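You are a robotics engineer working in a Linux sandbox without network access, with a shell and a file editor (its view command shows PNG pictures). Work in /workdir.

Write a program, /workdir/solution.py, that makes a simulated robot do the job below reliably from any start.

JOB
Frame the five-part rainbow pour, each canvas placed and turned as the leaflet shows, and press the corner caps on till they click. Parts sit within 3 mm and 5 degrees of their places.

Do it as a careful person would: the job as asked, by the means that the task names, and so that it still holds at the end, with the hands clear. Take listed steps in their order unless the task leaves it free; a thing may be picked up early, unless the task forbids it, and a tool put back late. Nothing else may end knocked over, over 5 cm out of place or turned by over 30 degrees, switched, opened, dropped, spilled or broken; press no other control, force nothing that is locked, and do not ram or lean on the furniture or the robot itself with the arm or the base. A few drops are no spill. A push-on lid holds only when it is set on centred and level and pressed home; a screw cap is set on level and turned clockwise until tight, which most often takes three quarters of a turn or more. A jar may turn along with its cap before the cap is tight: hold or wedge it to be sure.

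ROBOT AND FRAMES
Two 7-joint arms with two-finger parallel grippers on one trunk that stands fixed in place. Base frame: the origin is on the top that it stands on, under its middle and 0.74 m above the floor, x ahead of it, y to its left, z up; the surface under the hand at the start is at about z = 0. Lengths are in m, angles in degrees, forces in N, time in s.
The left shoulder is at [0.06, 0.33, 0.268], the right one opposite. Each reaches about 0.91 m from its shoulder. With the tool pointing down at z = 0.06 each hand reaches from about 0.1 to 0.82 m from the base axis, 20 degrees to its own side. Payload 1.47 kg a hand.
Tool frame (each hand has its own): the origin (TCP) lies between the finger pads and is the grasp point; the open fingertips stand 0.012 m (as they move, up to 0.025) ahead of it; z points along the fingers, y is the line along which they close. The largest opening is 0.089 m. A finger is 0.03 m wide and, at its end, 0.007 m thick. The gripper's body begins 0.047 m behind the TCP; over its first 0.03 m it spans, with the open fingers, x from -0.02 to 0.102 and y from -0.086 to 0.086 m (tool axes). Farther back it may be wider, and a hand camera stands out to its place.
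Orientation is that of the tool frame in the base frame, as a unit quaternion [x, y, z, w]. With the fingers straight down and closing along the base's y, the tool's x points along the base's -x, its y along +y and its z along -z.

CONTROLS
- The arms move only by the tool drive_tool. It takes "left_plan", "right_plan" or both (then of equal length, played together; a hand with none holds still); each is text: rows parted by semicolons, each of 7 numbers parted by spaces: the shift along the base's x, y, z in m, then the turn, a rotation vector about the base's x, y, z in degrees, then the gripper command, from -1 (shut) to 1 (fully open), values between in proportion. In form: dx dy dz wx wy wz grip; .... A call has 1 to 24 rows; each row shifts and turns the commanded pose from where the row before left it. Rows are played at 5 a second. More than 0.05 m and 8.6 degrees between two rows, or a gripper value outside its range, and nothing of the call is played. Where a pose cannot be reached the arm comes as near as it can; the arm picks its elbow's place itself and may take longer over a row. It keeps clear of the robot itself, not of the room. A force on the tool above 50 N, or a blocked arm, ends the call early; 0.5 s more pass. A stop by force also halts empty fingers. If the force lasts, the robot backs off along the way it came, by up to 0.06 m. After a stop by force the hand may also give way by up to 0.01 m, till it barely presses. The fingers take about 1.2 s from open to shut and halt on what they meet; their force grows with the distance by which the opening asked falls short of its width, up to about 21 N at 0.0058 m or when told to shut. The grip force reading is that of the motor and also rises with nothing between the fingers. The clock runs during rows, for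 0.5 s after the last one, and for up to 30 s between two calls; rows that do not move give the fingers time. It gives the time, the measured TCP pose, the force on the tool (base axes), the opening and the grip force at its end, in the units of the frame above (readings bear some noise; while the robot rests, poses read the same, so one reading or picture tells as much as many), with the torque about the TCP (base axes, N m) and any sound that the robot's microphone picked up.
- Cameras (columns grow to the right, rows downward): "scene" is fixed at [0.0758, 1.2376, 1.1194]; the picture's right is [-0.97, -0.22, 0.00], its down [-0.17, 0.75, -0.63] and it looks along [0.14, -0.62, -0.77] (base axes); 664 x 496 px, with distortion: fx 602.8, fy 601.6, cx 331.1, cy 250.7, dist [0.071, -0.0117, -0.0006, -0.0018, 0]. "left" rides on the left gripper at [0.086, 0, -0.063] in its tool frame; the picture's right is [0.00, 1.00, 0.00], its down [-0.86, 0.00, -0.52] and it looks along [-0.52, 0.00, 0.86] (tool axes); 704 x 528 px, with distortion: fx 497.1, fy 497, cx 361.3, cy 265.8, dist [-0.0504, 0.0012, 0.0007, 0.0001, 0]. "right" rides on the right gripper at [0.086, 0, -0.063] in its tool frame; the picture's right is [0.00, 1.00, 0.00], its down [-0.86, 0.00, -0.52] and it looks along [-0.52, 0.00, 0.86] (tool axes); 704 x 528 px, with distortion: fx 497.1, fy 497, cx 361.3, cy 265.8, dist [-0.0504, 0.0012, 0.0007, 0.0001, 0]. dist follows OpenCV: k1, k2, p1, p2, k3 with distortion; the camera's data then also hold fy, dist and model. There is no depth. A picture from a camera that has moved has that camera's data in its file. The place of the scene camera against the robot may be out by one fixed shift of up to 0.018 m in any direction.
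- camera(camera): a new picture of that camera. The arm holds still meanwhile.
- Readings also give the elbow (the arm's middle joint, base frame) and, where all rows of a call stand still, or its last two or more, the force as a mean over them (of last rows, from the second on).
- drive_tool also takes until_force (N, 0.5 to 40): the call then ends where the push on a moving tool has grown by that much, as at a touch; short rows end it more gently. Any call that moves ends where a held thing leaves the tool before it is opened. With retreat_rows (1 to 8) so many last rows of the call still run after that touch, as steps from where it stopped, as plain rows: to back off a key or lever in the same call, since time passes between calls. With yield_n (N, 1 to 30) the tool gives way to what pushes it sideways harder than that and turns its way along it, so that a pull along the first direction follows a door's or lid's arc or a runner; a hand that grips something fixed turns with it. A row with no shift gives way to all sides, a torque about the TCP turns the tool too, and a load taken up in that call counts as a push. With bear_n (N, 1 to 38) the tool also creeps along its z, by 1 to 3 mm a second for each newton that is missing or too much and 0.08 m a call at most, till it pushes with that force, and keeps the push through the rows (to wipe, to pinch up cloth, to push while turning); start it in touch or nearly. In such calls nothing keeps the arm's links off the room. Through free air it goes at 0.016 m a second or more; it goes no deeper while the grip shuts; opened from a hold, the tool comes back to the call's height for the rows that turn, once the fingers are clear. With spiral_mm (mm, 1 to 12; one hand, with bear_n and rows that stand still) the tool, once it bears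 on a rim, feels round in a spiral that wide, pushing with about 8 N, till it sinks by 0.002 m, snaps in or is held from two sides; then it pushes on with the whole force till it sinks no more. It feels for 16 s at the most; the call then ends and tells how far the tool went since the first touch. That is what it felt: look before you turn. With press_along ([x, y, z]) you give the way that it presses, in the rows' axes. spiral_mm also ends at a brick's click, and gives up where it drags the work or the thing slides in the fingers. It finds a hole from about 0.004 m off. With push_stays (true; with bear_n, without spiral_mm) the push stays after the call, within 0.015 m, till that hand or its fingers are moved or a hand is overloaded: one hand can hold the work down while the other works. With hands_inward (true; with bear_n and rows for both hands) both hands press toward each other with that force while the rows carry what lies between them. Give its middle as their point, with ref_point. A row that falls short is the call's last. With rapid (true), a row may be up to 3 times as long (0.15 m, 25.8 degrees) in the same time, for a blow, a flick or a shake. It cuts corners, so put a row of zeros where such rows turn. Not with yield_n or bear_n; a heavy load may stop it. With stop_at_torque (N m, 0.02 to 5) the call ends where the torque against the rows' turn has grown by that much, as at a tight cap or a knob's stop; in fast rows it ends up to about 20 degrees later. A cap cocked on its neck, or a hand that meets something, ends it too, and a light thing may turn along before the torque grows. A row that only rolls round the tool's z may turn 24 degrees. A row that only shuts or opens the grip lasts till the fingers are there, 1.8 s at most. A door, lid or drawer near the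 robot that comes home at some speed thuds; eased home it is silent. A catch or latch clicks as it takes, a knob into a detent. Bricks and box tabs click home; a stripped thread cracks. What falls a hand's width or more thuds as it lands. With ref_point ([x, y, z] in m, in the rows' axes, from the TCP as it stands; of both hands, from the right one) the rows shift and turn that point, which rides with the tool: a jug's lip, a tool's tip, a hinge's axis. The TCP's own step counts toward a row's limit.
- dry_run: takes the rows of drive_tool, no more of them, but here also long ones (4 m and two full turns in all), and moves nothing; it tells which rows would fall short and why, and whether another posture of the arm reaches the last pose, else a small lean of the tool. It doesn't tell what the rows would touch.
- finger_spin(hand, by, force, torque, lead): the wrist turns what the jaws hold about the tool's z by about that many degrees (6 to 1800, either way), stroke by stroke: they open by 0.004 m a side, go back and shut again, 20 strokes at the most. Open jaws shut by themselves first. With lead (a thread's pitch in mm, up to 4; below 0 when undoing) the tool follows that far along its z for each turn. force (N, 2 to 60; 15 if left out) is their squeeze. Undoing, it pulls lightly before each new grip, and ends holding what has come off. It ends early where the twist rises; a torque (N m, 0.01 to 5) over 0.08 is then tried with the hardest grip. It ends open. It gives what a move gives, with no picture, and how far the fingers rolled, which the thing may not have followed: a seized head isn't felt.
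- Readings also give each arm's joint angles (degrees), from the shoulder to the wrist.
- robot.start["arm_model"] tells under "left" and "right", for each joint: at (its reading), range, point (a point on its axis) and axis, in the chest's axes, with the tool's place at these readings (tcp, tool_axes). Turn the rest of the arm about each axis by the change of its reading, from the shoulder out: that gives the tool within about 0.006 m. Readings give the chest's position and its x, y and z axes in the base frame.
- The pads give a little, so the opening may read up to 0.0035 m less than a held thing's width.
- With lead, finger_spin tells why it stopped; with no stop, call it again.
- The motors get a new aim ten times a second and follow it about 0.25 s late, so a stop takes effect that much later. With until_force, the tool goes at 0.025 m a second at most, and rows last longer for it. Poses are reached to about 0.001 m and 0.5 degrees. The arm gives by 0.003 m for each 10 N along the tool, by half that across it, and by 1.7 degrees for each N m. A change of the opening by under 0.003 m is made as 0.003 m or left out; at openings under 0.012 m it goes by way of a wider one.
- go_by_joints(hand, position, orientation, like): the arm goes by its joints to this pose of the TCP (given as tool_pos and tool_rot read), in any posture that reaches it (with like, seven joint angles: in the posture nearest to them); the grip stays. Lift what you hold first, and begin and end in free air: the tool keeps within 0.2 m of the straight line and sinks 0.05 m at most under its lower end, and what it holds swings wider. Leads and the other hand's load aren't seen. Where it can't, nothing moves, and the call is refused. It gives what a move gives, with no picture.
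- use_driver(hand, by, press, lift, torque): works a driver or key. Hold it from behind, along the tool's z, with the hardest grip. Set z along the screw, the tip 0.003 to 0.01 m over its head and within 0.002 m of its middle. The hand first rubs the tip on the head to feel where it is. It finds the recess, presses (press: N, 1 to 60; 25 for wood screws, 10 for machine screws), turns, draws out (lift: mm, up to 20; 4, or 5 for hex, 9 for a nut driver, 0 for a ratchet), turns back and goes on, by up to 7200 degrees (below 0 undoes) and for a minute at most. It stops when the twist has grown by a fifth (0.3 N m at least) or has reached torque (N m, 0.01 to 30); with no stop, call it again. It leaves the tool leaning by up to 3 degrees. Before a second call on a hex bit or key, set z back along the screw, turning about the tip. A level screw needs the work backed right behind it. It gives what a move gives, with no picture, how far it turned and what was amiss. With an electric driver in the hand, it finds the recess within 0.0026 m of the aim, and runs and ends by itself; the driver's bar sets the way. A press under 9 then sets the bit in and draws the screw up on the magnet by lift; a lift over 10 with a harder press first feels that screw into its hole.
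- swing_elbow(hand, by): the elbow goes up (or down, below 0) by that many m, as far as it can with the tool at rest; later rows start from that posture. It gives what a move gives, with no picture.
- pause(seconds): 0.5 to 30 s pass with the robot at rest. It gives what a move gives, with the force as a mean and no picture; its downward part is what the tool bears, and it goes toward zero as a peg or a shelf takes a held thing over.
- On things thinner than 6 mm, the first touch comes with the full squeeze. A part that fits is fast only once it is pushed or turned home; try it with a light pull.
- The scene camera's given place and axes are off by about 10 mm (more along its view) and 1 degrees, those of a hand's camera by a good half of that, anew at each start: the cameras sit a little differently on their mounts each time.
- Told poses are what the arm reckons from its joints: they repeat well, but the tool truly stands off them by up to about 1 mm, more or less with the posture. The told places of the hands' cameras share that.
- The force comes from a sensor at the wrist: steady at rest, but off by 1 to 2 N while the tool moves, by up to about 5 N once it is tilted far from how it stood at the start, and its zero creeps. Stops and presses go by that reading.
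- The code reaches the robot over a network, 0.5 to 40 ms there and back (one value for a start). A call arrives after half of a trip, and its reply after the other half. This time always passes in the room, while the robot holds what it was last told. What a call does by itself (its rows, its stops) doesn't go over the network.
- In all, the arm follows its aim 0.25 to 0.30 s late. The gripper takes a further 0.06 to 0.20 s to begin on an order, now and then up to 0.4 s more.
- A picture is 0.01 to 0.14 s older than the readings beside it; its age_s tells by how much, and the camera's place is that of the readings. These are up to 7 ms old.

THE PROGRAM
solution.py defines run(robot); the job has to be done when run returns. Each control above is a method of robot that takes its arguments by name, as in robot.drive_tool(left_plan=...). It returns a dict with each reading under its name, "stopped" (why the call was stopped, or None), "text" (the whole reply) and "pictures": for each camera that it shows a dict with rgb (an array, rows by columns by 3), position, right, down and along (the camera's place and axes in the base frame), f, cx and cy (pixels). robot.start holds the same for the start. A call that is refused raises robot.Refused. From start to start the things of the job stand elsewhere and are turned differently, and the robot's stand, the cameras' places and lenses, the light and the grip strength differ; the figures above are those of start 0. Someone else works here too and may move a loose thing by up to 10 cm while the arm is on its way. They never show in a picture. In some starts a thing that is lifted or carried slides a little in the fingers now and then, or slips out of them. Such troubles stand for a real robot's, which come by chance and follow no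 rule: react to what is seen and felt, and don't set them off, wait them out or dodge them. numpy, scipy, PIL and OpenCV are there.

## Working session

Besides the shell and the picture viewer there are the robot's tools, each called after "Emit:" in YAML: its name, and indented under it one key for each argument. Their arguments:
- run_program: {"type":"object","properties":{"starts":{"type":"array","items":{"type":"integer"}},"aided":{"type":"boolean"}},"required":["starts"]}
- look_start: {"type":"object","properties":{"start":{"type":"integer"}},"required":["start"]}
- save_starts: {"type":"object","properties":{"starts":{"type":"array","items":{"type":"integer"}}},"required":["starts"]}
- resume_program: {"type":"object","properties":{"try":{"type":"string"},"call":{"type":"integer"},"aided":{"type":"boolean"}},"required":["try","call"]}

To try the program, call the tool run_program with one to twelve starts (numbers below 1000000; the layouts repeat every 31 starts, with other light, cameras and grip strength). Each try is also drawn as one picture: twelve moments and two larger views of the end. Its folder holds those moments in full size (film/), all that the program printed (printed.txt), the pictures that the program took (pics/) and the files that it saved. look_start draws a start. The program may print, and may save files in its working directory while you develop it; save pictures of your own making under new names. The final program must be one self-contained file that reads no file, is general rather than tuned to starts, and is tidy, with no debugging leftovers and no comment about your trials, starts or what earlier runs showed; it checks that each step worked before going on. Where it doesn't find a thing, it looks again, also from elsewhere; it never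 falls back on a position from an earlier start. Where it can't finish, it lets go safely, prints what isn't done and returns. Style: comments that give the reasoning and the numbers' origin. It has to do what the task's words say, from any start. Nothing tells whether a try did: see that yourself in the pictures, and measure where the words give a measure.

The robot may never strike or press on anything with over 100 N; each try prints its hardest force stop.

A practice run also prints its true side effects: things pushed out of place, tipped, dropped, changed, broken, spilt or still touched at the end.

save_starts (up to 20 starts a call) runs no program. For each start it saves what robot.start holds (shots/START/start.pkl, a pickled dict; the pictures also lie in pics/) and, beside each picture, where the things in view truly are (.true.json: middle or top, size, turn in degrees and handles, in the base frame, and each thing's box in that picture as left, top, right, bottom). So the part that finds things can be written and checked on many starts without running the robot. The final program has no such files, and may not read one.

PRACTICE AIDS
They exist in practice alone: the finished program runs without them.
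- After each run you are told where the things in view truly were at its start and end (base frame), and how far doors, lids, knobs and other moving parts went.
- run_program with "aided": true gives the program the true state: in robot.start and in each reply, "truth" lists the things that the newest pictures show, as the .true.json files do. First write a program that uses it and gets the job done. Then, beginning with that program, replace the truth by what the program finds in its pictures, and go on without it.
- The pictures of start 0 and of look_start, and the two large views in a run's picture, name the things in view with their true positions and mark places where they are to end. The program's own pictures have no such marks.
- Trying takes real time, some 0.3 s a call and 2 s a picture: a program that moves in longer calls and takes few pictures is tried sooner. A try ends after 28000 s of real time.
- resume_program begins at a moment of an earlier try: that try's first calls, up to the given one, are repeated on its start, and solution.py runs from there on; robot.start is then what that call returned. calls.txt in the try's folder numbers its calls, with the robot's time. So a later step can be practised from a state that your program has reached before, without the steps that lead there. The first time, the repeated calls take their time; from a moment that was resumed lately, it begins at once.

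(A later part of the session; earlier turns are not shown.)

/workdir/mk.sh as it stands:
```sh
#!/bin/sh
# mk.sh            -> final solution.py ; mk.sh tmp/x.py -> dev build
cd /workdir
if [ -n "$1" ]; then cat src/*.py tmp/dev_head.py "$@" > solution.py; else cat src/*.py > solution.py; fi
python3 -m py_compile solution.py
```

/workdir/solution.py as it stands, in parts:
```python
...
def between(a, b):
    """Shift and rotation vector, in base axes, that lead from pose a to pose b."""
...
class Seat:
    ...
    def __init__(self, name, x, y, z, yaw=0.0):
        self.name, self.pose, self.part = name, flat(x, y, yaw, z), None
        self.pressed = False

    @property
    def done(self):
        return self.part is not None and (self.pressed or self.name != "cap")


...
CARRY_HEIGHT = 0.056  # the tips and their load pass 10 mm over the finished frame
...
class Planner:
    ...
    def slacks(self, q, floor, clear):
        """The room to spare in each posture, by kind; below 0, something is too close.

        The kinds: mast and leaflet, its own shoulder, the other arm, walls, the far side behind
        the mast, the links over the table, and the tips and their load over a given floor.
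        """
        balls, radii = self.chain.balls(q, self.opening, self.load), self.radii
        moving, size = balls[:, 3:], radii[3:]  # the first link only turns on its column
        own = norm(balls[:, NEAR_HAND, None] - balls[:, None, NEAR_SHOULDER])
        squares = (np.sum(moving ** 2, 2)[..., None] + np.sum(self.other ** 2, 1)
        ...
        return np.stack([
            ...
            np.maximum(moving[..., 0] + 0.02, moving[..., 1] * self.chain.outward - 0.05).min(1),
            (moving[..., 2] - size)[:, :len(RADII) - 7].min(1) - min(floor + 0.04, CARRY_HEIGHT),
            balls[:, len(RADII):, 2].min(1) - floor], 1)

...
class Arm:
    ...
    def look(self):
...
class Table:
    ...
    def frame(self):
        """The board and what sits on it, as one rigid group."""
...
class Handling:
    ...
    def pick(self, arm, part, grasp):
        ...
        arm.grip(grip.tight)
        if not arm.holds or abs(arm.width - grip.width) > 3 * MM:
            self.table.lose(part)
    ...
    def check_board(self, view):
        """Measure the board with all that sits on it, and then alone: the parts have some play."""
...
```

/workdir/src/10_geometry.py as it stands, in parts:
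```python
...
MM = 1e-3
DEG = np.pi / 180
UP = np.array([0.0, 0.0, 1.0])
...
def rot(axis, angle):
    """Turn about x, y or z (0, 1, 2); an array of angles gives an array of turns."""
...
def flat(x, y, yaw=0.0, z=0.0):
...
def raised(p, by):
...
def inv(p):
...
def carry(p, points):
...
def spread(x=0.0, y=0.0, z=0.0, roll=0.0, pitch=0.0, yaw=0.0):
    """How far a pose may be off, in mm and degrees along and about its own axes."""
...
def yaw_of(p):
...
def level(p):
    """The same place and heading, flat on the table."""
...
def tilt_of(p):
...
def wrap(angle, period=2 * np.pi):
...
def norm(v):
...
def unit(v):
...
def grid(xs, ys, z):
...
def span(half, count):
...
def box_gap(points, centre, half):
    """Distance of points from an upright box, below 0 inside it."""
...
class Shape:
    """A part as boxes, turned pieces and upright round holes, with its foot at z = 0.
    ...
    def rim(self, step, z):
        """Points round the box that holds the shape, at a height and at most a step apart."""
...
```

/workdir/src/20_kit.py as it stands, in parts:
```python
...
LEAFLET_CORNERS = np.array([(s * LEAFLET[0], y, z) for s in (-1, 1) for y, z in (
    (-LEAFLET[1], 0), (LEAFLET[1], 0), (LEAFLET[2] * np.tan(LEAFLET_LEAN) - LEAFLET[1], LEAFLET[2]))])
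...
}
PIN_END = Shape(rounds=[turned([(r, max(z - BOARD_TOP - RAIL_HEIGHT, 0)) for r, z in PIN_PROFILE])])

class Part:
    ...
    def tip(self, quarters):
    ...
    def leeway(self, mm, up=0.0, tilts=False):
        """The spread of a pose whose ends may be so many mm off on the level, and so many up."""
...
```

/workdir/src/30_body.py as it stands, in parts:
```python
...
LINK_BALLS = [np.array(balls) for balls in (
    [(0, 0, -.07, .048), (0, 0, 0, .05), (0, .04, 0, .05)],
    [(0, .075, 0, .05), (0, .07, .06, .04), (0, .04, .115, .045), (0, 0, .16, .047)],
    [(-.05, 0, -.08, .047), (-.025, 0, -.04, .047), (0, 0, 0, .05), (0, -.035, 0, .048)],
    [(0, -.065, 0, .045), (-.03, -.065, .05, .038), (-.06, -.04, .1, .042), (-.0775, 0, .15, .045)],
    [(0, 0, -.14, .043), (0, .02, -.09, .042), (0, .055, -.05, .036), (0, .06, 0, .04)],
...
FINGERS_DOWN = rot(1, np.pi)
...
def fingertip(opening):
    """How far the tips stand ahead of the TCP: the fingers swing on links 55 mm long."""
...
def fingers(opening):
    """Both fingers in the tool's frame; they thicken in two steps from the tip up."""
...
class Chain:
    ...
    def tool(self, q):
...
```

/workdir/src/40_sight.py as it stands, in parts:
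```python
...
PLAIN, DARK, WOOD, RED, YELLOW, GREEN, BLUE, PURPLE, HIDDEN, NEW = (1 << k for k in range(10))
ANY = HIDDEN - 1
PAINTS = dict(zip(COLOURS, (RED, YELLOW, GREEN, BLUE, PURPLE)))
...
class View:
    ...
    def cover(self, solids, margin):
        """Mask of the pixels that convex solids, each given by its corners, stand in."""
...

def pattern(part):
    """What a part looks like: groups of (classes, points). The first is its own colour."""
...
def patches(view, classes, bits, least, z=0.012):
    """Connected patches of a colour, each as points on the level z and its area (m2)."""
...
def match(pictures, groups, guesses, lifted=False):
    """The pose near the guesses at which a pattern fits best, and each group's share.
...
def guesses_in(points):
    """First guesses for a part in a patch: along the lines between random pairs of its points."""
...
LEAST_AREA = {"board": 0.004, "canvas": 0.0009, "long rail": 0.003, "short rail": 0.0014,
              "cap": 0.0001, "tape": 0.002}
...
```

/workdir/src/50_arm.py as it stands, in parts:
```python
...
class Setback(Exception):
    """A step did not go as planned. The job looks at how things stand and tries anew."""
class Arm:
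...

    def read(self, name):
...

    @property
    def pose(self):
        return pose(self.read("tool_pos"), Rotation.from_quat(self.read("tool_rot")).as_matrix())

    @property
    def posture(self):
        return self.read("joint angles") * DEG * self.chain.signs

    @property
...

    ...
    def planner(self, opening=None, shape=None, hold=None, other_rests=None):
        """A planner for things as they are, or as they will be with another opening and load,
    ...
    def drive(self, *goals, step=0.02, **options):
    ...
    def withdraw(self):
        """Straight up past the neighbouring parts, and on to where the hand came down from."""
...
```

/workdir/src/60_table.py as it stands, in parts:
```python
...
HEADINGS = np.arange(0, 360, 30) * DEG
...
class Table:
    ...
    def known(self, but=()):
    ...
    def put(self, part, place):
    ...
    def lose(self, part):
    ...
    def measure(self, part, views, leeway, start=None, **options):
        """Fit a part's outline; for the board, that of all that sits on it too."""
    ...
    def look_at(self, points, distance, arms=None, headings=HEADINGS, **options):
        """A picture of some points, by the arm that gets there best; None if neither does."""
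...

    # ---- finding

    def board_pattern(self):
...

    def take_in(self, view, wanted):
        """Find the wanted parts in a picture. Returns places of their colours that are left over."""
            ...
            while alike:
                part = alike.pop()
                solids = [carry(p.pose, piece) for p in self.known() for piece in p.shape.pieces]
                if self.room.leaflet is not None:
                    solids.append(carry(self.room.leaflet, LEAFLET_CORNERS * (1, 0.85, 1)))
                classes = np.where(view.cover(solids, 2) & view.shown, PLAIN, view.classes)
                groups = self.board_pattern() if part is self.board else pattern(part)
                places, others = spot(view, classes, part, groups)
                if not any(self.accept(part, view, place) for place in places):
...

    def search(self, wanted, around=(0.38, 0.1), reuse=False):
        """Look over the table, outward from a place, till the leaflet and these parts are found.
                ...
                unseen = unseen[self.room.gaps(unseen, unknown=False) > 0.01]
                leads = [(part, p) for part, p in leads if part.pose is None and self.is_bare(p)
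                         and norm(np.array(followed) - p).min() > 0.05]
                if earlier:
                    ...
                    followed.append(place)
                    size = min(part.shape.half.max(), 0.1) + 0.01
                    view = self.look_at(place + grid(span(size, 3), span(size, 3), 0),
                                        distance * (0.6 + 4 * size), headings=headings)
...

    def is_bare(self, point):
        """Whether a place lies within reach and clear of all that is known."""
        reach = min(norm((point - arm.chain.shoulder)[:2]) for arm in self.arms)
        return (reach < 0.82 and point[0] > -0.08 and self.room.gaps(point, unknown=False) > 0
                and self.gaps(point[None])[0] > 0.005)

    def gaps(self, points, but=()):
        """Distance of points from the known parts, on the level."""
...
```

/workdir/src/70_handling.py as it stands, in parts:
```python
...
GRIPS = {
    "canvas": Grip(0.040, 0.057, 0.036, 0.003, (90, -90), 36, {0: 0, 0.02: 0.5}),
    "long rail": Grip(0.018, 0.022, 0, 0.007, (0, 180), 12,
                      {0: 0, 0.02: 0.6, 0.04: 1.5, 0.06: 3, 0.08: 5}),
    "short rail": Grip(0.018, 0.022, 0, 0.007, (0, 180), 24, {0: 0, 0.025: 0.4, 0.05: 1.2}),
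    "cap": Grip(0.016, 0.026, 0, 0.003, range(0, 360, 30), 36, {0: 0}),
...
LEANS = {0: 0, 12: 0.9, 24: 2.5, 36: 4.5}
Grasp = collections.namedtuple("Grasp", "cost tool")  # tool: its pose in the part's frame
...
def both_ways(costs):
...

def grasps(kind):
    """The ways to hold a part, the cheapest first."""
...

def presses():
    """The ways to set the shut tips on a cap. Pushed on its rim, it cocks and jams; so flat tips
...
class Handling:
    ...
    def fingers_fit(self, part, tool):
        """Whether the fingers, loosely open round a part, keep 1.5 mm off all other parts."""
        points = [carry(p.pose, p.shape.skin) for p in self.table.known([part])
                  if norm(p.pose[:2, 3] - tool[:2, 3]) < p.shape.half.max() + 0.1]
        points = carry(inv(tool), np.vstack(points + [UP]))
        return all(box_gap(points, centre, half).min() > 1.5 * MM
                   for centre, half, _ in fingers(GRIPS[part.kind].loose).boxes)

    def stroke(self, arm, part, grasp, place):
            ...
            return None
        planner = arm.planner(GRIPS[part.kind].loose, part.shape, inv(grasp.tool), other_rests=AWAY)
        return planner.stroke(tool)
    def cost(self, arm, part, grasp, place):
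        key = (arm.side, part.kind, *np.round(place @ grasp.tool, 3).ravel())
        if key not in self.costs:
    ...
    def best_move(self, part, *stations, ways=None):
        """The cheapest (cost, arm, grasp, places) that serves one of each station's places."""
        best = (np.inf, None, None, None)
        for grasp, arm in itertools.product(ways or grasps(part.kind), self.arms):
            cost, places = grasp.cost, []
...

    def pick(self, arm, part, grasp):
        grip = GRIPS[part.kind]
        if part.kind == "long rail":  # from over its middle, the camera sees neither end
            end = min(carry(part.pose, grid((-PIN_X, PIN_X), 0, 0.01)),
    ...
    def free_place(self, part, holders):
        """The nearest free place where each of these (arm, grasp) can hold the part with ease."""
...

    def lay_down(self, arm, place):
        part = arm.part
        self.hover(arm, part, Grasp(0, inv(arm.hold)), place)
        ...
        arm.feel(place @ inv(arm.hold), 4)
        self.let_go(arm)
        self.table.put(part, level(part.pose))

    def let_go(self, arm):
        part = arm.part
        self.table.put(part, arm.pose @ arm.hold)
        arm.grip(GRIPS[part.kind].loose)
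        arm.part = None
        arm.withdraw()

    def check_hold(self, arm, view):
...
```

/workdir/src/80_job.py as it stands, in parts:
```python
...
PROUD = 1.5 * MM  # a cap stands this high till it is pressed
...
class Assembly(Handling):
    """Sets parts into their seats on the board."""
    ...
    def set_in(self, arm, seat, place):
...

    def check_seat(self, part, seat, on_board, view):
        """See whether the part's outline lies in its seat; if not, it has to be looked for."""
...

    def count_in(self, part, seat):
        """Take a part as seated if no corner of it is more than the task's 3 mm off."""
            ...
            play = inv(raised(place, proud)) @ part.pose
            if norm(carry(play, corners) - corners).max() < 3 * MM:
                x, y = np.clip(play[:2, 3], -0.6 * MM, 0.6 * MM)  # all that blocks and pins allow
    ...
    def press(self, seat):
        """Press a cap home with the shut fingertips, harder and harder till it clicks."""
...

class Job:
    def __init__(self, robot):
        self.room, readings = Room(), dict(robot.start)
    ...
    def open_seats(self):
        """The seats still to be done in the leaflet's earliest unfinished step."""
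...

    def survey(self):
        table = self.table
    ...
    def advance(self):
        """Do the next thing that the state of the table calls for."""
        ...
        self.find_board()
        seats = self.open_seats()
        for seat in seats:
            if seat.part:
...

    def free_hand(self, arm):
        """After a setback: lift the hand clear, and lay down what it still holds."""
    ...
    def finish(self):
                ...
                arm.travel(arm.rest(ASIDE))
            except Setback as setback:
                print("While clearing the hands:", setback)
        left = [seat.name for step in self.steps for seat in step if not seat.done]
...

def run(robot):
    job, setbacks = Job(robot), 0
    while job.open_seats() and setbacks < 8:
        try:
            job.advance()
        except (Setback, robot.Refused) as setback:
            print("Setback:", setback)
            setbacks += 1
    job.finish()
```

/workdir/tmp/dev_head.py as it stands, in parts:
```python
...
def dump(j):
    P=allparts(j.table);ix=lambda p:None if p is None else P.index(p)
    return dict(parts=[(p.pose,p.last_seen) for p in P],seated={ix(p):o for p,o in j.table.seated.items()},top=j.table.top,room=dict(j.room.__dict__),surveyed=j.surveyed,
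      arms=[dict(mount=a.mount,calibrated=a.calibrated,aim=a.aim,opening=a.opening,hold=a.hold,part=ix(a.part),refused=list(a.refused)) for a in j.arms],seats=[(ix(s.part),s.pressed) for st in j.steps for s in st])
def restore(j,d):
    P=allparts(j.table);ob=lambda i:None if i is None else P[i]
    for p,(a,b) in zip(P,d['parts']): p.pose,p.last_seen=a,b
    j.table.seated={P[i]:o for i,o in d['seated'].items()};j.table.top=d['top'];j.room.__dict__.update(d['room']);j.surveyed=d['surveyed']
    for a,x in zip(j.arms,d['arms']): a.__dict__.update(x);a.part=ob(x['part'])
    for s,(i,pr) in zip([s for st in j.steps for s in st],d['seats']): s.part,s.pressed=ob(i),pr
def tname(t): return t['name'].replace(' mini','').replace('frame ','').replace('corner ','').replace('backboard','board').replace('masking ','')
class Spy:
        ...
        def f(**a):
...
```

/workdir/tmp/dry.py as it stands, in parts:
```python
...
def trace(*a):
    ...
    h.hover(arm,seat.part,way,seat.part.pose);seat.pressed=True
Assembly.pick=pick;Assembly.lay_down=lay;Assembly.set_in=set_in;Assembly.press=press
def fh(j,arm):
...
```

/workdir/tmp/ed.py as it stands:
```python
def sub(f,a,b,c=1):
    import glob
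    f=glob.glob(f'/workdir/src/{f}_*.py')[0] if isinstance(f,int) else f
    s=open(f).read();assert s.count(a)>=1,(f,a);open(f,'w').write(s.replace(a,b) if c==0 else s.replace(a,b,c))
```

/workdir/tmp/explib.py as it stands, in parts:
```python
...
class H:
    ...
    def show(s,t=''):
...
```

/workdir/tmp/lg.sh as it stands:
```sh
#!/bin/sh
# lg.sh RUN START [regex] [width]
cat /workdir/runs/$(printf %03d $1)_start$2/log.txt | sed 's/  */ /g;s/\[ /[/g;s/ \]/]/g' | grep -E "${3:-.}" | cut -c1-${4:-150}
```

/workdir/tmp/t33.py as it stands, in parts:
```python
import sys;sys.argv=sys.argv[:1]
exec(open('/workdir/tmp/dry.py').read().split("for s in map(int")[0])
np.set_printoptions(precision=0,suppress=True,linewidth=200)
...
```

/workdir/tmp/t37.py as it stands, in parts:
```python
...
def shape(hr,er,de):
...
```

View /workdir/tmp/a.png

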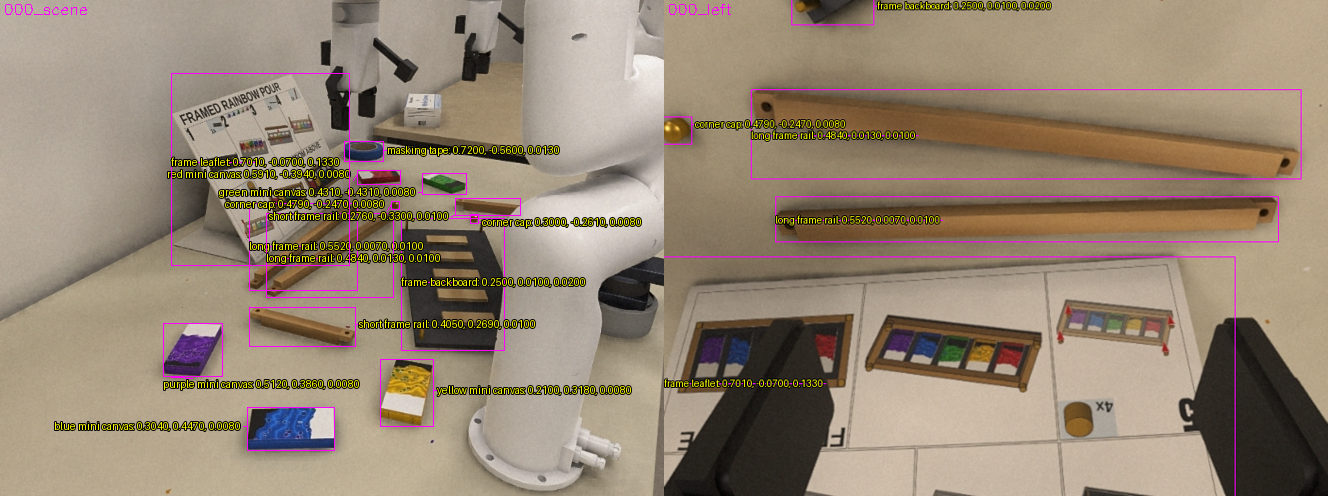

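```bash
cd /workdir && python3 - <<'E'
exec(open('tmp/ed.py').read())
sub(60,'''    # ---- finding
''','''    def look_round(self, points, distance):
        """Pictures of some points from above and from two unlike sides, as far as the arms get."""
        views = [self.look_at(points, distance)]
        for _ in range(2):
            used = np.array([yaw_of(view.tool) for view in views[1:] if view])
            headings = [h for h in HEADINGS if np.all(np.abs(wrap(used - h)) > 80 * DEG)]
            views.append(self.look_at(points, distance, headings=headings, tilts=(0, 8)))
        return [view for view in views if view]

    # ---- finding
''')
sub(60,'''                part = alike.pop()
                solids = [carry(p.pose, piece) for p in self.known() for piece in p.shape.pieces]
                if self.room.leaflet is not None:
                    solids.append(carry(self.room.leaflet, LEAFLET_CORNERS * (1, 0.85, 1)))
                classes = np.where(view.cover(solids, 2) & view.shown, PLAIN, view.classes)
''','''                part = alike.pop()
                if part.strayed:
                    leftover += [(part, np.median(points, 0)) for points, _ in patches(
                        view, self.novel(view, part), NEW, LEAST_AREA[part.kind] / 3)]
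                    break
                classes = np.where(self.covered(view, ANY), PLAIN, view.classes)
''')
sub(60,'''    def take_in(self, view, wanted):''','''    def covered(self, view, bits):
        """Mask of the pixels in which the leaflet or a known thing with one of these colours stands."""
        solids = [carry(p.pose, piece) for p in self.known() if colours(p) & bits
                  for piece in p.shape.pieces[int(p is self.board and not bits & DARK):]]
        if self.room.leaflet is not None:
            solids.append(carry(self.room.leaflet, LEAFLET_CORNERS * (1, 0.85, 1)))
        return view.cover(solids, 3) & view.shown

    def novel(self, view, part):
        """The picture's classes for finding a part that may lie on or against known things."""
        bit = pattern(part)[0][0]
        return view.classes | np.where(self.covered(view, bit), PLAIN, NEW * (view.classes & bit > 0))

    def take_in(self, view, wanted):''')
sub(60,'''    def search(self, wanted''','''    def examine(self, part, near):
        """Find how a strayed part lies near a place: it may have tipped, or lie on something."""
        size = part.shape.half.max() + 0.02
        views = self.look_round(near + grid(span(0.8 * size, 3), span(0.8 * size, 3), 0),
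                                0.13 + 1.5 * size)
        pictures = [(view, self.novel(view, part)) for view in views]
        found = [points for view, classes in pictures
                 for points, _ in patches(view, classes, NEW, LEAST_AREA[part.kind] / 6)
                 if norm(points - near).min() < size + 0.02]
        if len(views) < 2 or not found:
            return
        part.tip(0)
        groups = [(NEW, pattern(part)[0][1])] + pattern(part)
        place, share = match(pictures, groups, guesses_in(np.vstack(found)), lifted=True)
        trace("match", part.name, place[:3, 3] / MM, tilt_of(place) / DEG, share)
        if share[0] < 0.25:
            return
        fits = []
        for quarters, heading in ATTITUDES[part.kind]:
            part.tip(quarters)
            start = place @ flat(0, 0, heading * DEG)
            for mm in (4, 2):  # from unlike postures, the pictures disagree by about 1 mm
                start = self.measure(part, views, part.leeway(mm, mm, True), start, blur=0.6 * MM).pose
            shares = [self.measure(part, [view], spread(0.7, 0.7, 0.7), start).share for view in views]
            fits.append((np.mean([s for s in shares if s > 0] or 0), quarters, start))
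        trace("attitudes", np.array([f[0] for f in fits]))
        share, quarters, place = max(fits, key=lambda one: one[0])
        trace("examined", share, quarters, place[:3, 3] / MM, yaw_of(place) / DEG, tilt_of(place) / DEG)
        part.tip(quarters)
        foot = carry(place, part.shape.rim(1, 0))[:, 2]
        if share > 0.55 and foot.min() > -5 * MM:
            self.put(part, level(place) if foot.max() < 4 * MM else place)

    def search(self, wanted''')
sub(60,'''                leads = [(part, p) for part, p in leads if part.pose is None and self.is_bare(p)
                         and norm(np.array(followed) - p).min() > 0.05]''','''                leads = [(part, p) for part, p in leads if part.pose is None
                         and self.may_lie(part, p) and norm(np.array(followed) - p).min() > 0.05]''')
sub(60,'''                    size = min(part.shape.half.max(), 0.1) + 0.01
''','''                    if part.strayed:
                        self.examine(part, place)
                        continue
                    size = min(part.shape.half.max(), 0.1) + 0.01
''')
sub(60,'''    def is_bare(self, point):
        """Whether a place lies within reach and clear of all that is known."""''','''    def may_lie(self, part, point):
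        """Whether a place is within reach and, unless the part has strayed, clear of all others."""''')
sub(60,'''                and self.gaps(point[None])[0] > 0.005)''','''                and (part.strayed or self.gaps(point[None])[0] > 0.005))''')
sub(20,'''    @property
    def round(self):''','''    @property
    def strayed(self):
        return self.pose is None and self.last_seen is not None and self.kind != "board"

    @property
    def round(self):''')
sub(20,'''PIN_END = Shape(''','''# How a part may come to lie: quarter turns about its x, and headings that its colours don't tell.
ROLLS = [(quarters, 0) for quarters in range(4)]
ATTITUDES = {"canvas": [(0, 0)], "long rail": ROLLS, "short rail": ROLLS,
             "cap": [(0, 0), (2, 0)] + [(1, heading) for heading in range(0, 360, 30)]}
PIN_END = Shape(''')
sub(40,'''def pattern(part):''','''def colours(part):
    """The classes that a part may show. Wood, brass and yellow paint shade into each other."""
    own = BLUE if part.kind == "tape" else PAINTS.get(part.colour, YELLOW)
    return own | WOOD if own == YELLOW else own


def pattern(part):''')
E
```

```text
(no output)
```

```bash
cd /workdir && python3 - <<'E'
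exec(open('tmp/ed.py').read())
sub(40,'''    """The classes that a part may show. Wood, brass and yellow paint shade into each other."""
    own = BLUE if part.kind == "tape" else PAINTS.get(part.colour, YELLOW)
    return own | WOOD if own == YELLOW else own
''','''    """The colours that a part may show. In the shade, brass and yellow paint look like wood."""
    own = YELLOW if part.kind == "board" else pattern(part)[0][0]
    return own | WOOD if own == YELLOW else own
''')
sub(70,'''def presses():''','''def grip_on(part):
    grip = GRIPS[part.kind]
    return grip._replace(loose=0.026) if part.quarters else grip


def turning(part, sense):
    """Grasps for turning a tipped part about its x, and the turn: well past its tipping point, at
    about 45 degrees, and as far as the fingers stay over the table.

    A rail is held by its upper half. A cap is held with one corner of the tips, which start out
    leaning the other way.
    """
    ahead = pose((0, 0, fingertip(GRIPS[part.kind].width)), FINGERS_DOWN)
    if part.kind == "cap":
        lean = pose(part.shape.centre, rot(0, -sense * 45 * DEG))
        return ([Grasp(0, lean @ flat(0, -sense * 0.01, heading * DEG, -4.5 * MM) @ ahead)
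                 for heading in (90, -90)], rot(0, sense * 62 * DEG))
    return ([Grasp(cost, flat(offset, 0, heading * DEG, 0.01) @ ahead) for heading in (0, 180)
             for offset, cost in both_ways({0: 0, 0.02: 1})], rot(0, sense * 55 * DEG))


def presses():''')
sub(70,'''        """Whether the fingers, loosely open round a part, keep 1.5 mm off all other parts."""
        points = [carry(p.pose, p.shape.skin) for p in self.table.known([part])
                  if norm(p.pose[:2, 3] - tool[:2, 3]) < p.shape.half.max() + 0.1]
        points = carry(inv(tool), np.vstack(points + [UP]))
        return all(box_gap(points, centre, half).min() > 1.5 * MM
                   for centre, half, _ in fingers(GRIPS[part.kind].loose).boxes)
''','''        """Whether the hand, loosely open round a part, keeps 1.5 mm off all other parts."""
        points = [carry(p.pose, p.shape.skin) for p in self.table.known([part])
                  if norm(p.pose[:2, 3] - tool[:2, 3]) < p.shape.half.max() + 0.15]
        points, hand = carry(inv(tool), np.vstack(points + [UP])), LINK_BALLS[-1]
        gaps = [box_gap(points, c, half) for c, half, _ in fingers(grip_on(part).loose).boxes]
        return min(np.min(gaps), (norm(points[:, None] - hand[:, :3]) - hand[:, 3]).min()) > 1.5 * MM
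''')
sub(70,'''planner = arm.planner(GRIPS[part.kind].loose, part.shape''','''planner = arm.planner(grip_on(part).loose, part.shape''')
sub(70,'''key = (arm.side, part.kind, *np''','''key = (arm.side, part.kind, part.quarters, *np''')
sub(70,'''    def pick(self, arm, part, grasp):
        grip = GRIPS[part.kind]
''','''    def pick(self, arm, part, grasp):
        grip = grip_on(part)
''')
sub(70,'''    def lay_down(self, arm, place):
''','''    def lay_down(self, arm, place, aside=0.0):
''')
sub(70,'''        self.let_go(arm)
        self.table.put(part, level(part.pose))

    def let_go(self, arm):
        part = arm.part
        self.table.put(part, arm.pose @ arm.hold)
        arm.grip(GRIPS[part.kind].loose)
        arm.part = None
        arm.withdraw()
''','''        self.let_go(arm, level(arm.pose @ arm.hold), aside)

    def let_go(self, arm, place, aside=0.0):
        """Open and withdraw; a finger that lies under the part is first drawn out on the level."""
        part, arm.part = arm.part, None
        self.table.put(part, place)
        arm.grip(grip_on(part).loose)
        if aside:
            arm.drive(pose(-aside * unit(arm.aim[:3, 2] * (1, 1, 0))) @ arm.aim, step=0.004)
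        arm.withdraw()

    def turn_up(self, part):
        """Tip a fallen part by a quarter turn toward upright. Then it has to be examined anew."""
        places = [part.pose @ flat(0, 0, heading) for heading in (HEADINGS if part.round else [0])]
        offers = []
        for sense in {1: (-1,), 2: (-1, 1), 3: (1,)}[part.quarters]:
            ways, turn = turning(part, sense)
            offers.append((*self.best_move(part, places, ways=ways), pose(turn=turn)))
        _, arm, grasp, places, turn = min(offers, key=lambda offer: offer[0])
        if arm is None:  # too hemmed in for that
            return self.shift(part)
        part.pose = places[0]
        tips = carry(grasp.tool, np.vstack(fingers(grip_on(part).loose).pieces[::3]))
        on_edge = raised(turn, -carry(turn, np.vstack([tips, *part.shape.pieces]))[:, 2].min())
        place = self.free_place(part, [(arm, Grasp(0, on_edge @ grasp.tool))])
        trace("== turn", part.name, part.quarters, arm.side, place[:2, 3])
        self.pick(arm, part, grasp)
        self.lay_down(arm, place @ on_edge, aside=0 if part.kind == "cap" else 0.02)
        return self.table.lose(part)

    def shift(self, part, *later):
        """Lay a part down in the open, where it can be taken anew by each later (arm, grasp)."""
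        _, arm, grasp, _ = self.best_move(part, [part.pose])
        if arm is None:
            raise Setback(f"no arm gets at the {part.name}")
        place = self.free_place(part, [(arm, grasp), *later])
        trace("== relay", part.name, arm.side, later[0][0].side if later else "-", place[:2, 3])
        self.pick(arm, part, grasp)
        self.lay_down(arm, place)
''')
s=open('src/70_handling.py').read()
a=s.index('def grasps(kind):');b=s.index('def grip_on')
s=s[:a]+'''def grasps(part):
    """The ways to hold a part, the cheapest first. Among others, it may be held by its top only."""
    grip, found = GRIPS[part.kind], []
    headings = (90, -90) if part.kind == "cap" and not part.round else grip.headings
    leans = {lean: cost * 36 / grip.lean for lean, cost in LEANS.items() if lean <= grip.lean}
    for heading, (offset, a), (lean, b), (tips, c) in itertools.product(
            headings, both_ways(grip.offsets), both_ways(leans),
            ((grip.tips, 0), (grip.tips + 5 * MM, 8))):
        # Leaning turns about the middle of the pads' touch, and lifts their low corner clear.
        touch = tips / 2 + part.shape.half[2]
        ahead = (touch - tips - 0.015 * abs(np.sin(lean * DEG))) / np.cos(lean * DEG)
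        found.append(Grasp(a + b + c, flat(0, 0, heading * DEG)
                           @ pose((offset, 0, touch), rot(1, lean * DEG) @ FINGERS_DOWN)
                           @ pose((0, 0, ahead - fingertip(grip.width)))))
    return sorted(found, key=lambda grasp: grasp.cost)


'''+s[b:]
s=s.replace('ways or grasps(part.kind)','ways or grasps(part)')
open('src/70_handling.py','w').write(s)
E
```

```text
(no output)
```

```bash
cd /workdir && python3 - <<'E'
exec(open('tmp/ed.py').read())
sub(70,'abs(arm.width - grip.width) > 3 * MM','abs(arm.width - grip.width) > 4.5 * MM')
sub(30,'min(floor + 0.04, CARRY_HEIGHT)','min(floor + 0.024, CARRY_HEIGHT)')
sub(80,'''        self.let_go(arm)
        self.check_seat(part, seat, on_board, arm.look())
''','''        self.let_go(arm, raised(place, PROUD * (part.kind == "cap")))
        view = arm.look()
        seat.part, self.table.seated[part] = part, inv(self.table.board.pose) @ part.pose
        self.check_board(view)
        self.check_seat(seat, [view])
''')
s=open('src/80_job.py').read()
a=s.index('    def check_seat');b=s.index('    def count_in')
s=s[:a]+'''    def check_seat(self, seat, views):
        """Make sure that a part lies in its seat, in case of doubt by more pictures from close by."""
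        part, table = seat.part, self.table
        place = part.pose
        for _ in range(2):
            views = views or self.frame_views(carry(place, part.shape.rim(0.1, 0.01)),
                                              0.16 + part.shape.half.max())
            several = len(views) > 1  # a single picture cannot tell height from place
            result = table.measure(part, views, part.leeway(1.2, 2 if several else 0.6, several),
                                   place, blur=0.3 * MM)
            trace("seat", part.name, result.share, np.concatenate(between(place, result.pose)) / spread(1, 1, 1, 1, 1, 1))
            part.pose, views = result.pose, None
            if result.share > 0.5 and self.count_in(part, seat):
                return
        seat.part, seat.pressed = None, False
        del table.seated[part]
        table.lose(part)
        raise Setback(f"the {part.name} is not seen to sit in its place")

    def frame_views(self, points, distance):
        """Pictures from several sides, each camera's place corrected by where it sees the frame."""
        board, views = self.table.board, []
        for view in self.table.look_round(points, distance):
            result = self.table.measure(board, [view], spread(2, 2, 1, yaw=0.3), blur=0.35 * MM)
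            if result.share > 0.45:
                view.tool = board.pose @ inv(result.pose) @ view.tool
                views.append(view)
        if not views:
            self.table.lose(board)
            raise Setback("the board is no longer where it was")
        return views

    def inspect(self, seats):
        """Go over all parts on the board: setting one in may have unsettled another."""
        board = self.table.board
        views = self.frame_views(carry(board.pose, grid(span(0.17, 5), span(0.04, 2), 0.02)), 0.36)
        for seat in seats:
            seat.checked = False
            self.check_seat(seat, views)
            seat.checked = True

'''+s[b:]
open('src/80_job.py','w').write(s)
sub(80,'''            if norm(carry(play, corners) - corners).max() < 3 * MM:''','''            if not part.quarters and norm(carry(play, corners) - corners).max() < 3 * MM:''')
sub(20,'''        self.pressed = False

    @property
    def done(self):
        return self.part is not None and (self.pressed or self.name != "cap")
''','''        self.pressed = self.checked = False

    @property
    def filled(self):
        return self.part is not None and (self.pressed or self.name != "cap")

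    @property
    def done(self):
        return self.filled and self.checked
''')
s=open('src/80_job.py').read()
a=s.index('        seats = self.open_seats()\n');b=s.index('    def free_hand')
s=s[:a]+'''        seats = [seat for seat in self.open_seats() if not seat.filled]
        parts = [p for p in table.parts if p not in table.seated and p.name in [s.name for s in seats]]
        capped = [seat for seat in seats if seat.part]
        lost = [part for part in parts if part.pose is None]
        if not seats:
            hands.inspect([seat for step in self.steps for seat in step if seat.part])
        elif lost:
            self.find(lost[0], seats)
        elif capped:
            hands.press(capped[0])
        else:  # what has fallen may lie in the way of the rest, so it goes first
            self.bring([p for p in parts if p.quarters or p.pose[2, 3] != 0] or parts, seats)

    def find(self, part, seats):
        around = self.table.board.pose if part.last_seen is None else part.last_seen
        if not self.table.search([part], around[:2, 3]):
            part.last_seen = around  # the next search reckons with its lying any way up
            raise Setback(f"a {part.name} is not to be found")
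        for seat in seats:  # it may have fallen into place
            if seat.name == part.name and not seat.part:
                self.hands.count_in(part, seat)

    def bring(self, parts, seats):
        """Take the handiest of these parts to its seat, or a step on its way there."""
        hands = self.hands
        for part in parts:
            if part.quarters:
                return hands.turn_up(part)
        pairs = [(part, seat) for part in parts for seat in seats if part.name == seat.name]
        moves = [hands.best_move(part, [part.pose], hands.places(part, seat)) for part, seat in pairs]
        (cost, arm, grasp, places), (part, seat) = min(zip(moves, pairs), key=lambda m: m[0][0])
        if cost > 3:
            take = hands.best_move(part, [part.pose])
            give = hands.best_move(part, hands.places(part, seat))
            trace("relay?", cost, take[0], give[0])
            if not np.isfinite(take[0] + give[0]):
                raise Setback(f"no arm gets at the {part.name} or its place")
            if cost > take[0] + give[0] + 3:  # worth laying it down and taking it anew
                return hands.shift(part, give[1:3])
        trace("==", part.name, arm.side, cost, grasp.cost)
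        hands.pick(arm, part, grasp)
        return hands.set_in(arm, seat, places[1])

'''+s[b:]
a=s.index('def run(robot)')
s=s[:a]+'''def run(robot):
    job = Job(robot)
    best, tries = 0, 0
    try:
        while job.open_seats() and tries < PATIENCE:
            try:
                job.advance()
            except (Setback, robot.Refused) as setback:
                print("Setback:", setback)
            progress = job.progress()
            best, tries = max(best, progress), 0 if progress > best else tries + 1
    finally:
        job.finish()
'''
s=s.replace('''    def survey(self):''','''    def progress(self):
        return sum(bool(seat.part) + seat.filled + seat.done for step in self.steps for seat in step)

    def survey(self):''')
s=s.replace('''class Job:
''','''PATIENCE = 12  # steps in a row without progress; a cap that falls on its head takes seven


class Job:
''')
s=s.replace('''            except Setback as setback:
                print("While clearing''','''            except (Setback, arm.robot.Refused) as setback:
                print("While clearing''')
open('src/80_job.py','w').write(s)
sub('tmp/dev_head.py','parts=[(p.pose,p.last_seen) for p in P]','parts=[(p.pose,p.last_seen,p.quarters) for p in P]')
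sub('tmp/dev_head.py','seats=[(ix(s.part),s.pressed) for','seats=[(ix(s.part),s.pressed,s.checked) for')
sub('tmp/dev_head.py',"for p,(a,b) in zip(P,d['parts']): p.pose,p.last_seen=a,b","for p,(a,b,*q) in zip(P,d['parts']):\n        p.pose,p.last_seen=a,b\n        if q and q[0]: p.tip(q[0])")
sub('tmp/dev_head.py',"for s,(i,pr) in zip([s for st in j.steps for s in st],d['seats']): s.part,s.pressed=ob(i),pr","for s,(i,pr,*c) in zip([s for st in j.steps for s in st],d['seats']): s.part,s.pressed,s.checked=ob(i),pr,bool(c and c[0])")
sub('tmp/dry.py','Assembly.pick=pick;','def insp(h,seats):\n    for s in seats: s.checked=True\nAssembly.inspect=insp;Assembly.pick=pick;')
E
./mk.sh tmp/e_job.py && python3 -m pyflakes solution.py 2>&1 | head; python3 tmp/dry.py 4 20
```

```text
python3.13: No module named pyflakes
4 cpu17/3 RELAY short r>l, press l3.2/0.0 r0.14, flip
20 cpu24/4 red c l3.5, flip, green r6.5, long  l7.9, flip, short l3.7, press l3.2/0.0 r0.16, flip
```

Emit:
run_program:
  starts: [20,24]
  aided: true

```text
start 20: the program ran to its end; ended at 875 s after 676 calls; force stops 0; side effects: none; picture: runs/031_start20/film.png
truly, at the start (base frame, m): frame backboard middle [0.216, 0.277, 0.02], turned -91.0 degrees; red mini canvas middle [0.189, -0.05, 0.008], turned 104.0 degrees; yellow mini canvas middle [0.151, 0.74, 0.008], turned -123.0 degrees; green mini canvas middle [0.038, -0.122, 0.008], turned 115.0 degrees; blue mini canvas middle [0.242, 0.613, 0.008], turned -57.0 degrees; purple mini canvas middle [0.394, 0.521, 0.008], turned -19.0 degrees; long frame rail middle [0.359, 0.247, 0.01], turned -86.0 degrees; short frame rail middle [0.204, 0.52, 0.01], turned 7.0 degrees; long frame rail middle [0.417, 0.245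, 0.01], turned -93.0 degrees; short frame rail middle [0.15, -0.244, 0.01], turned -4.0 degrees; corner cap middle [0.311, -0.001, 0.008], turned 154.0 degrees; corner cap middle [0.406, -0.004, 0.008], turned 150.0 degrees; corner cap middle [0.336, -0.117, 0.008], turned -44.0 degrees; corner cap middle [0.289, -0.048, 0.008], turned 40.0 degrees; frame leaflet middle [0.604, 0.196, 0.133], turned -78.0 degrees
truly, at the end (base frame, m): frame backboard middle [0.216, 0.277, 0.02], turned -91.0 degrees; red mini canvas middle [0.217, 0.414, 0.019], turned -91.0 degrees; yellow mini canvas middle [0.217, 0.345, 0.019], turned -91.0 degrees; green mini canvas middle [0.216, 0.277, 0.019], turned -91.0 degrees; blue mini canvas middle [0.215, 0.209, 0.019], turned -91.0 degrees; purple mini canvas middle [0.215, 0.142, 0.019], turned -91.0 degrees; long frame rail middle [0.292, 0.276, 0.021], turned -91.0 degrees; short frame rail middle [0.204, 0.52, 0.01], turned 7.0 degrees; long frame rail middle [0.4, 0.25, 0.01], turned 90.0 degrees; short frame rail middle [0.15, -0.244, 0.01], turned -4.0 degrees; corner cap middle [0.311, -0.001, 0.008], turned 154.0 degrees; corner cap middle [0.406, -0.004, 0.008], turned 150.0 degrees; corner cap middle [0.336, -0.117, 0.008], turned -44.0 degrees; corner cap middle [0.289, -0.048, 0.008], turned 40.0 degrees
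Setback: the long rail does not lie in the fingers as it should
Setback: the long rail does not lie in the fingers as it should
Setback: the long rail does not lie in the fingers as it should
Setback: the long rail does not lie in the fingers as it should
Setback: the long rail does not lie in the fingers as it should
Not done: long rail, long rail, short rail, short rail, cap, cap, cap, cap cpu 70

start 24: the program ran to its end; ended at 1531 s after 1179 calls; force stops 0; side effects: none; picture: runs/031_start24/film.png
truly, at the start (base frame, m): frame backboard middle [0.18, 0.17, 0.02], turned -4.0 degrees; red mini canvas middle [0.288, -0.094, 0.008], turned -89.0 degrees; yellow mini canvas middle [0.182, 0.376, 0.008], turned -48.0 degrees; green mini canvas middle [0.304, -0.277, 0.008], turned -100.0 degrees; blue mini canvas middle [0.393, 0.494, 0.008], turned -86.0 degrees; purple mini canvas middle [0.4, 0.353, 0.008], turned 120.0 degrees; long frame rail middle [0.425, 0.082, 0.01], turned -89.0 degrees; short frame rail middle [0.179, 0.553, 0.01], turned -54.0 degrees; long frame rail middle [0.518, 0.199, 0.01], turned -90.0 degrees; short frame rail middle [0.478, -0.207, 0.01], turned -15.0 degrees; corner cap middle [0.475, -0.365, 0.008], turned -140.0 degrees; corner cap middle [0.481, -0.124, 0.008], turned 68.0 degrees; corner cap middle [0.416, -0.326, 0.008], turned -6.0 degrees; corner cap middle [0.041, -0.109, 0.008], turned 26.0 degrees; frame leaflet middle [0.697, 0.117, 0.133], turned -88.0 degrees
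truly, at the end (base frame, m): frame backboard middle [0.179, 0.169, 0.02], turned -4.0 degrees; red mini canvas middle [0.044, 0.177, 0.019], turned -3.0 degrees; yellow mini canvas middle [0.112, 0.173, 0.019], turned -4.0 degrees; green mini canvas middle [0.179, 0.169, 0.019], turned -4.0 degrees; blue mini canvas middle [0.247, 0.164, 0.019], turned -4.0 degrees; purple mini canvas middle [0.315, 0.16, 0.019], turned -3.0 degrees; long frame rail middle [0.184, 0.244, 0.021], turned -4.0 degrees; short frame rail middle [-0.007, 0.18, 0.021], turned 87.0 degrees; long frame rail middle [0.174, 0.094, 0.021], turned -4.0 degrees; short frame rail middle [0.365, 0.157, 0.021], turned -93.0 degrees; corner cap middle [0.25, -0.025, 0.008], turned 94.0 degrees; corner cap middle [0.369, 0.232, 0.039], turned 17.0 degrees; corner cap middle [0.36, 0.083, 0.039], turned 16.0 degrees; corner cap middle [-0.011, 0.105, 0.039], turned 147.0 degrees
Setback: the left arm has strayed from its path
Setback: left arm: it fell short of its aim
Setback: left arm: it fell short of its aim
Setback: left arm: it fell short of its aim
Setback: left arm: it fell short of its aim
Not done: cap, cap, cap, cap cpu 136
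```

```bash
cd /workdir && tmp/lg.sh 31 20 "==|Setb|slid|seat|REF" 110 | sed -n '11,34p'; echo; tmp/lg.sh 31 24 "==|Setb|REF|A view" 170 | sed -n '11,50p'
```

```text
 v37 seat green canvas 0.94 [0.42 0.18 0.25 0. 0. -0.15]
 v40 seat red canvas 0.90 [0.48 -0.01 0.12 -0.09 -0.97 -0.29]
 v40 seat yellow canvas 0.69 [0.11 0.11 0.84 1.05 -0.18 0.01]
 v40 seat green canvas 0.82 [-0.02 0.07 0.81 -0.15 -0.18 -0.02]
 v40 seat blue canvas 0.71 [-0.08 0.1 0.45 -1.14 -0.27 0.1]
 v40 seat purple canvas 0.75 [0.34 -0.2 0.8 -0.89 -0.06 0.08]
 v40 == long rail left 0.35 0.00
 v45 seat long rail 1.00 [0.01 -0. 0.02 0. 0. 0.]
 v45 == long rail left 7.85 1.50
 v48 slid 0.62 [0.75 -0.11 3.52 0. 5.19 0.1]
Setback: the long rail does not lie in the fingers as it should
 REFUSED go_by_joints [0.41 0.07 0.29] [70. -32. -18. 157. 74. -16. -115.] from [97.2, -44.2, -28.1, 160.7, 11
 v49 slid 0.99 [0.53 -0.31 1.15 0.01 9.74 0.26]
 v49 == long rail left 7.31 1.50
 REFUSED go_by_joints [0.42 0.08 0.51] [106. -50. -28. 135. 87. -49. -56.] from [70.9, -37.1, -17.1, 141.0, 58
 v52 slid 0.64 [0.6 -0.11 2.77 0. 5.38 0.09]
Setback: the long rail does not lie in the fingers as it should
 REFUSED go_by_joints [0.41 0.07 0.28] [71. -32. -18. 157. 74. -16. -116.] from [94.4, -43.9, -26.3, 160.7, 11
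 v53 slid 0.99 [0.55 -0.31 1.1 0.01 11.62 0.25]
 v53 == long rail left 7.31 1.50
 REFUSED go_by_joints [0.46 0.06 0.43] [93. -42. -35. 137. 91. -23. -73.] from [63.2, -37.6, -21.4, 143.0, 67.
 v56 slid 0.56 [0.17 0.24 4.58 0. 7.97 0.09]
Setback: the long rail does not lie in the fingers as it should
 REFUSED go_by_joints [0.41 0.07 0.29] [70. -32. -18. 157. 74. -16. -115.] from [94.6, -43.8, -26.2, 160.7, 11

 v66 == yellow canvas left 2.04 1.40
 v73 == long rail left 0.22 0.00
 v78 == long rail right 4.85 1.50
Setback: the long rail does not go down into its place
 REFUSED go_by_joints [0.08 0.58 0.17] [-85. -44. -0. 163. -0. 61. -0.] from [-155.2, -22.2, -5.1, 158.1, -2.2, 49.9, -88.5] it found no way there; nothing moved
 REFUSED go_by_joints [-0.08 0.56 0.14] [-120. -33. -3. 161. -1. 55. -44.] from [-155.2, -22.2, -5.1, 158.1, -2.2, 49.9, -88.5] it found no way there; nothing moved
 REFUSED go_by_joints [-0.08 0.56 0.14] [-120. -33. -3. 161. -1. 55. -44.] from [-134.1, -27.8, -7.4, 159.4, -3.9, 52.6, -64.4] it found no way there; nothing moved
 REFUSED go_by_joints [-0.08 0.56 0.14] [-120. -33. -3. 161. -1. 55. -44.] from [-126.9, -30.6, -5.1, 160.0, -2.7, 54.1, -54.0] it found no way there; nothing moved
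 REFUSED go_by_joints [0.08 0.58 0.17] [-85. -44. -0. 163. -0. 61. -0.] from [-124.9, -33.1, 2.5, 160.6, 1.9, 55.4, -46.7] it found no way there; nothing moved
 REFUSED go_by_joints [-0. 0.58 0.16] [-103. -39. -1. 162. -1. 58. -22.] from [-124.9, -33.1, 2.5, 160.6, 1.9, 55.4, -46.7] it found no way there; nothing moved
 REFUSED go_by_joints [-0.04 0.57 0.15] [-111. -36. -2. 161. -1. 57. -33.] from [-124.9, -33.1, 2.5, 160.6, 1.9, 55.4, -46.7] it found no way there; nothing moved
 REFUSED go_by_joints [-0. 0.58 0.16] [-103. -39. -1. 162. -1. 58. -22.] from [-131.2, -37.4, 18.2, 160.9, 13.1, 58.1, -44.8] it found no way there; nothing moved
Setback: left arm: it fell short of its aim
 REFUSED go_by_joints [0.08 0.58 0.17] [-85. -44. -0. 163. -0. 61. -0.] from [-83.0, -34.3, -1.7, 150.6, -1.0, 63.9, 1.2] it found no way there; nothing moved
 REFUSED go_by_joints [0.08 0.6 0.19] [-85. -39. 0. 157. 0. 62. -0.] from [-83.0, -34.3, -1.7, 150.6, -1.0, 63.9, 1.2] it found no way there; nothing moved
 REFUSED go_by_joints [0.08 0.58 0.17] [-85. -44. -0. 163. -0. 61. -0.] from [-81.2, -39.1, -3.6, 156.8, -2.4, 62.4, 2.0] it found no way there; nothing moved
 v84 == long rail right 4.55 1.50
 REFUSED go_by_joints [0.08 0.58 0.17] [-85. -44. -0. 163. -0. 61. -0.] from [-155.1, -22.0, -5.0, 157.9, -2.6, 50.1, -88.0] it found no way there; nothing moved
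 REFUSED go_by_joints [-0.08 0.56 0.14] [-120. -33. -2. 160. -1. 56. -44.] from [-155.1, -22.0, -5.0, 157.9, -2.6, 50.1, -88.0] it found no way there; nothing moved
 REFUSED go_by_joints [-0.08 0.56 0.14] [-120. -33. -2. 160. -1. 56. -44.] from [-133.9, -27.6, -7.5, 159.1, -4.0, 52.9, -64.6] it found no way there; nothing moved
 REFUSED go_by_joints [-0.08 0.56 0.14] [-120. -33. -2. 160. -1. 56. -44.] from [-127.9, -30.4, -3.9, 159.9, -2.2, 54.2, -54.6] it found no way there; nothing moved
 REFUSED go_by_joints [0.08 0.58 0.17] [-85. -44. -0. 163. -0. 61. -0.] from [-127.8, -33.0, 5.5, 160.4, 3.7, 55.6, -48.4] it found no way there; nothing moved
 REFUSED go_by_joints [-0. 0.58 0.16] [-103. -38. -1. 162. -1. 58. -22.] from [-127.8, -33.0, 5.5, 160.4, 3.7, 55.6, -48.4] it found no way there; nothing moved
 REFUSED go_by_joints [-0.04 0.57 0.15] [-111. -36. -2. 161. -1. 57. -33.] from [-127.8, -33.0, 5.5, 160.4, 3.7, 55.6, -48.4] it found no way there; nothing moved
 REFUSED go_by_joints [-0. 0.58 0.16] [-103. -38. -1. 162. -1. 58. -22.] from [-133.6, -38.0, 20.6, 160.9, 14.8, 58.4, -46.3] it found no way there; nothing moved
A viewpoint is left out: left arm: it fell short of its aim
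 v94 == short rail right 0.26 0.00
 v98 == short rail left 4.41 1.35
Setback: the short rail does not go between the long ones
 v102 == short rail left 4.28 1.75
 v109 == cap right 0.07 0.00
 v114 == cap left 0.38 0.00
 v119 == cap left 3.78 2.50
 REFUSED go_by_joints [0.08 -0.58 0.17] [-85. -44. 0. 163. 0. 61. 0.] from [-156.7, -22.1, -3.5, 157.9, -1.7, 50.2, 91.2] it found no way there; nothing moved
 REFUSED go_by_joints [0.08 -0.58 0.17] [-85. -44. 0. 163. 0. 61. 0.] from [-122.8, -33.1, 0.3, 160.5, 0.5, 55.5, 44.4] it found no way there; nothing moved
 REFUSED go_by_joints [-0. -0.58 0.16] [-103. -39. -1. 162. -0. 58. 23.] from [-122.8, -33.1, 0.3, 160.5, 0.5, 55.5, 44.4] it found no way there; nothing moved
 REFUSED go_by_joints [-0. -0.58 0.16] [-103. -39. -1. 162. -0. 58. 23.] from [-112.2, -35.9, -1.0, 161.1, -0.3, 57.0, 33.8] it found no way there; nothing moved
 REFUSED go_by_joints [0.08 -0.58 0.17] [-85. -44. 0. 163. 0. 61. 0.] from [-111.4, -38.9, 7.7, 161.7, 6.0, 58.7, 17.3] it found no way there; nothing moved
 REFUSED go_by_joints [0.04 -0.58 0.16] [-94. -41. -0. 162. -0. 60. 11.] from [-111.4, -38.9, 7.7, 161.7, 6.0, 58.7, 17.3] it found no way there; nothing moved
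Setback: right arm: it fell short of its aim
```

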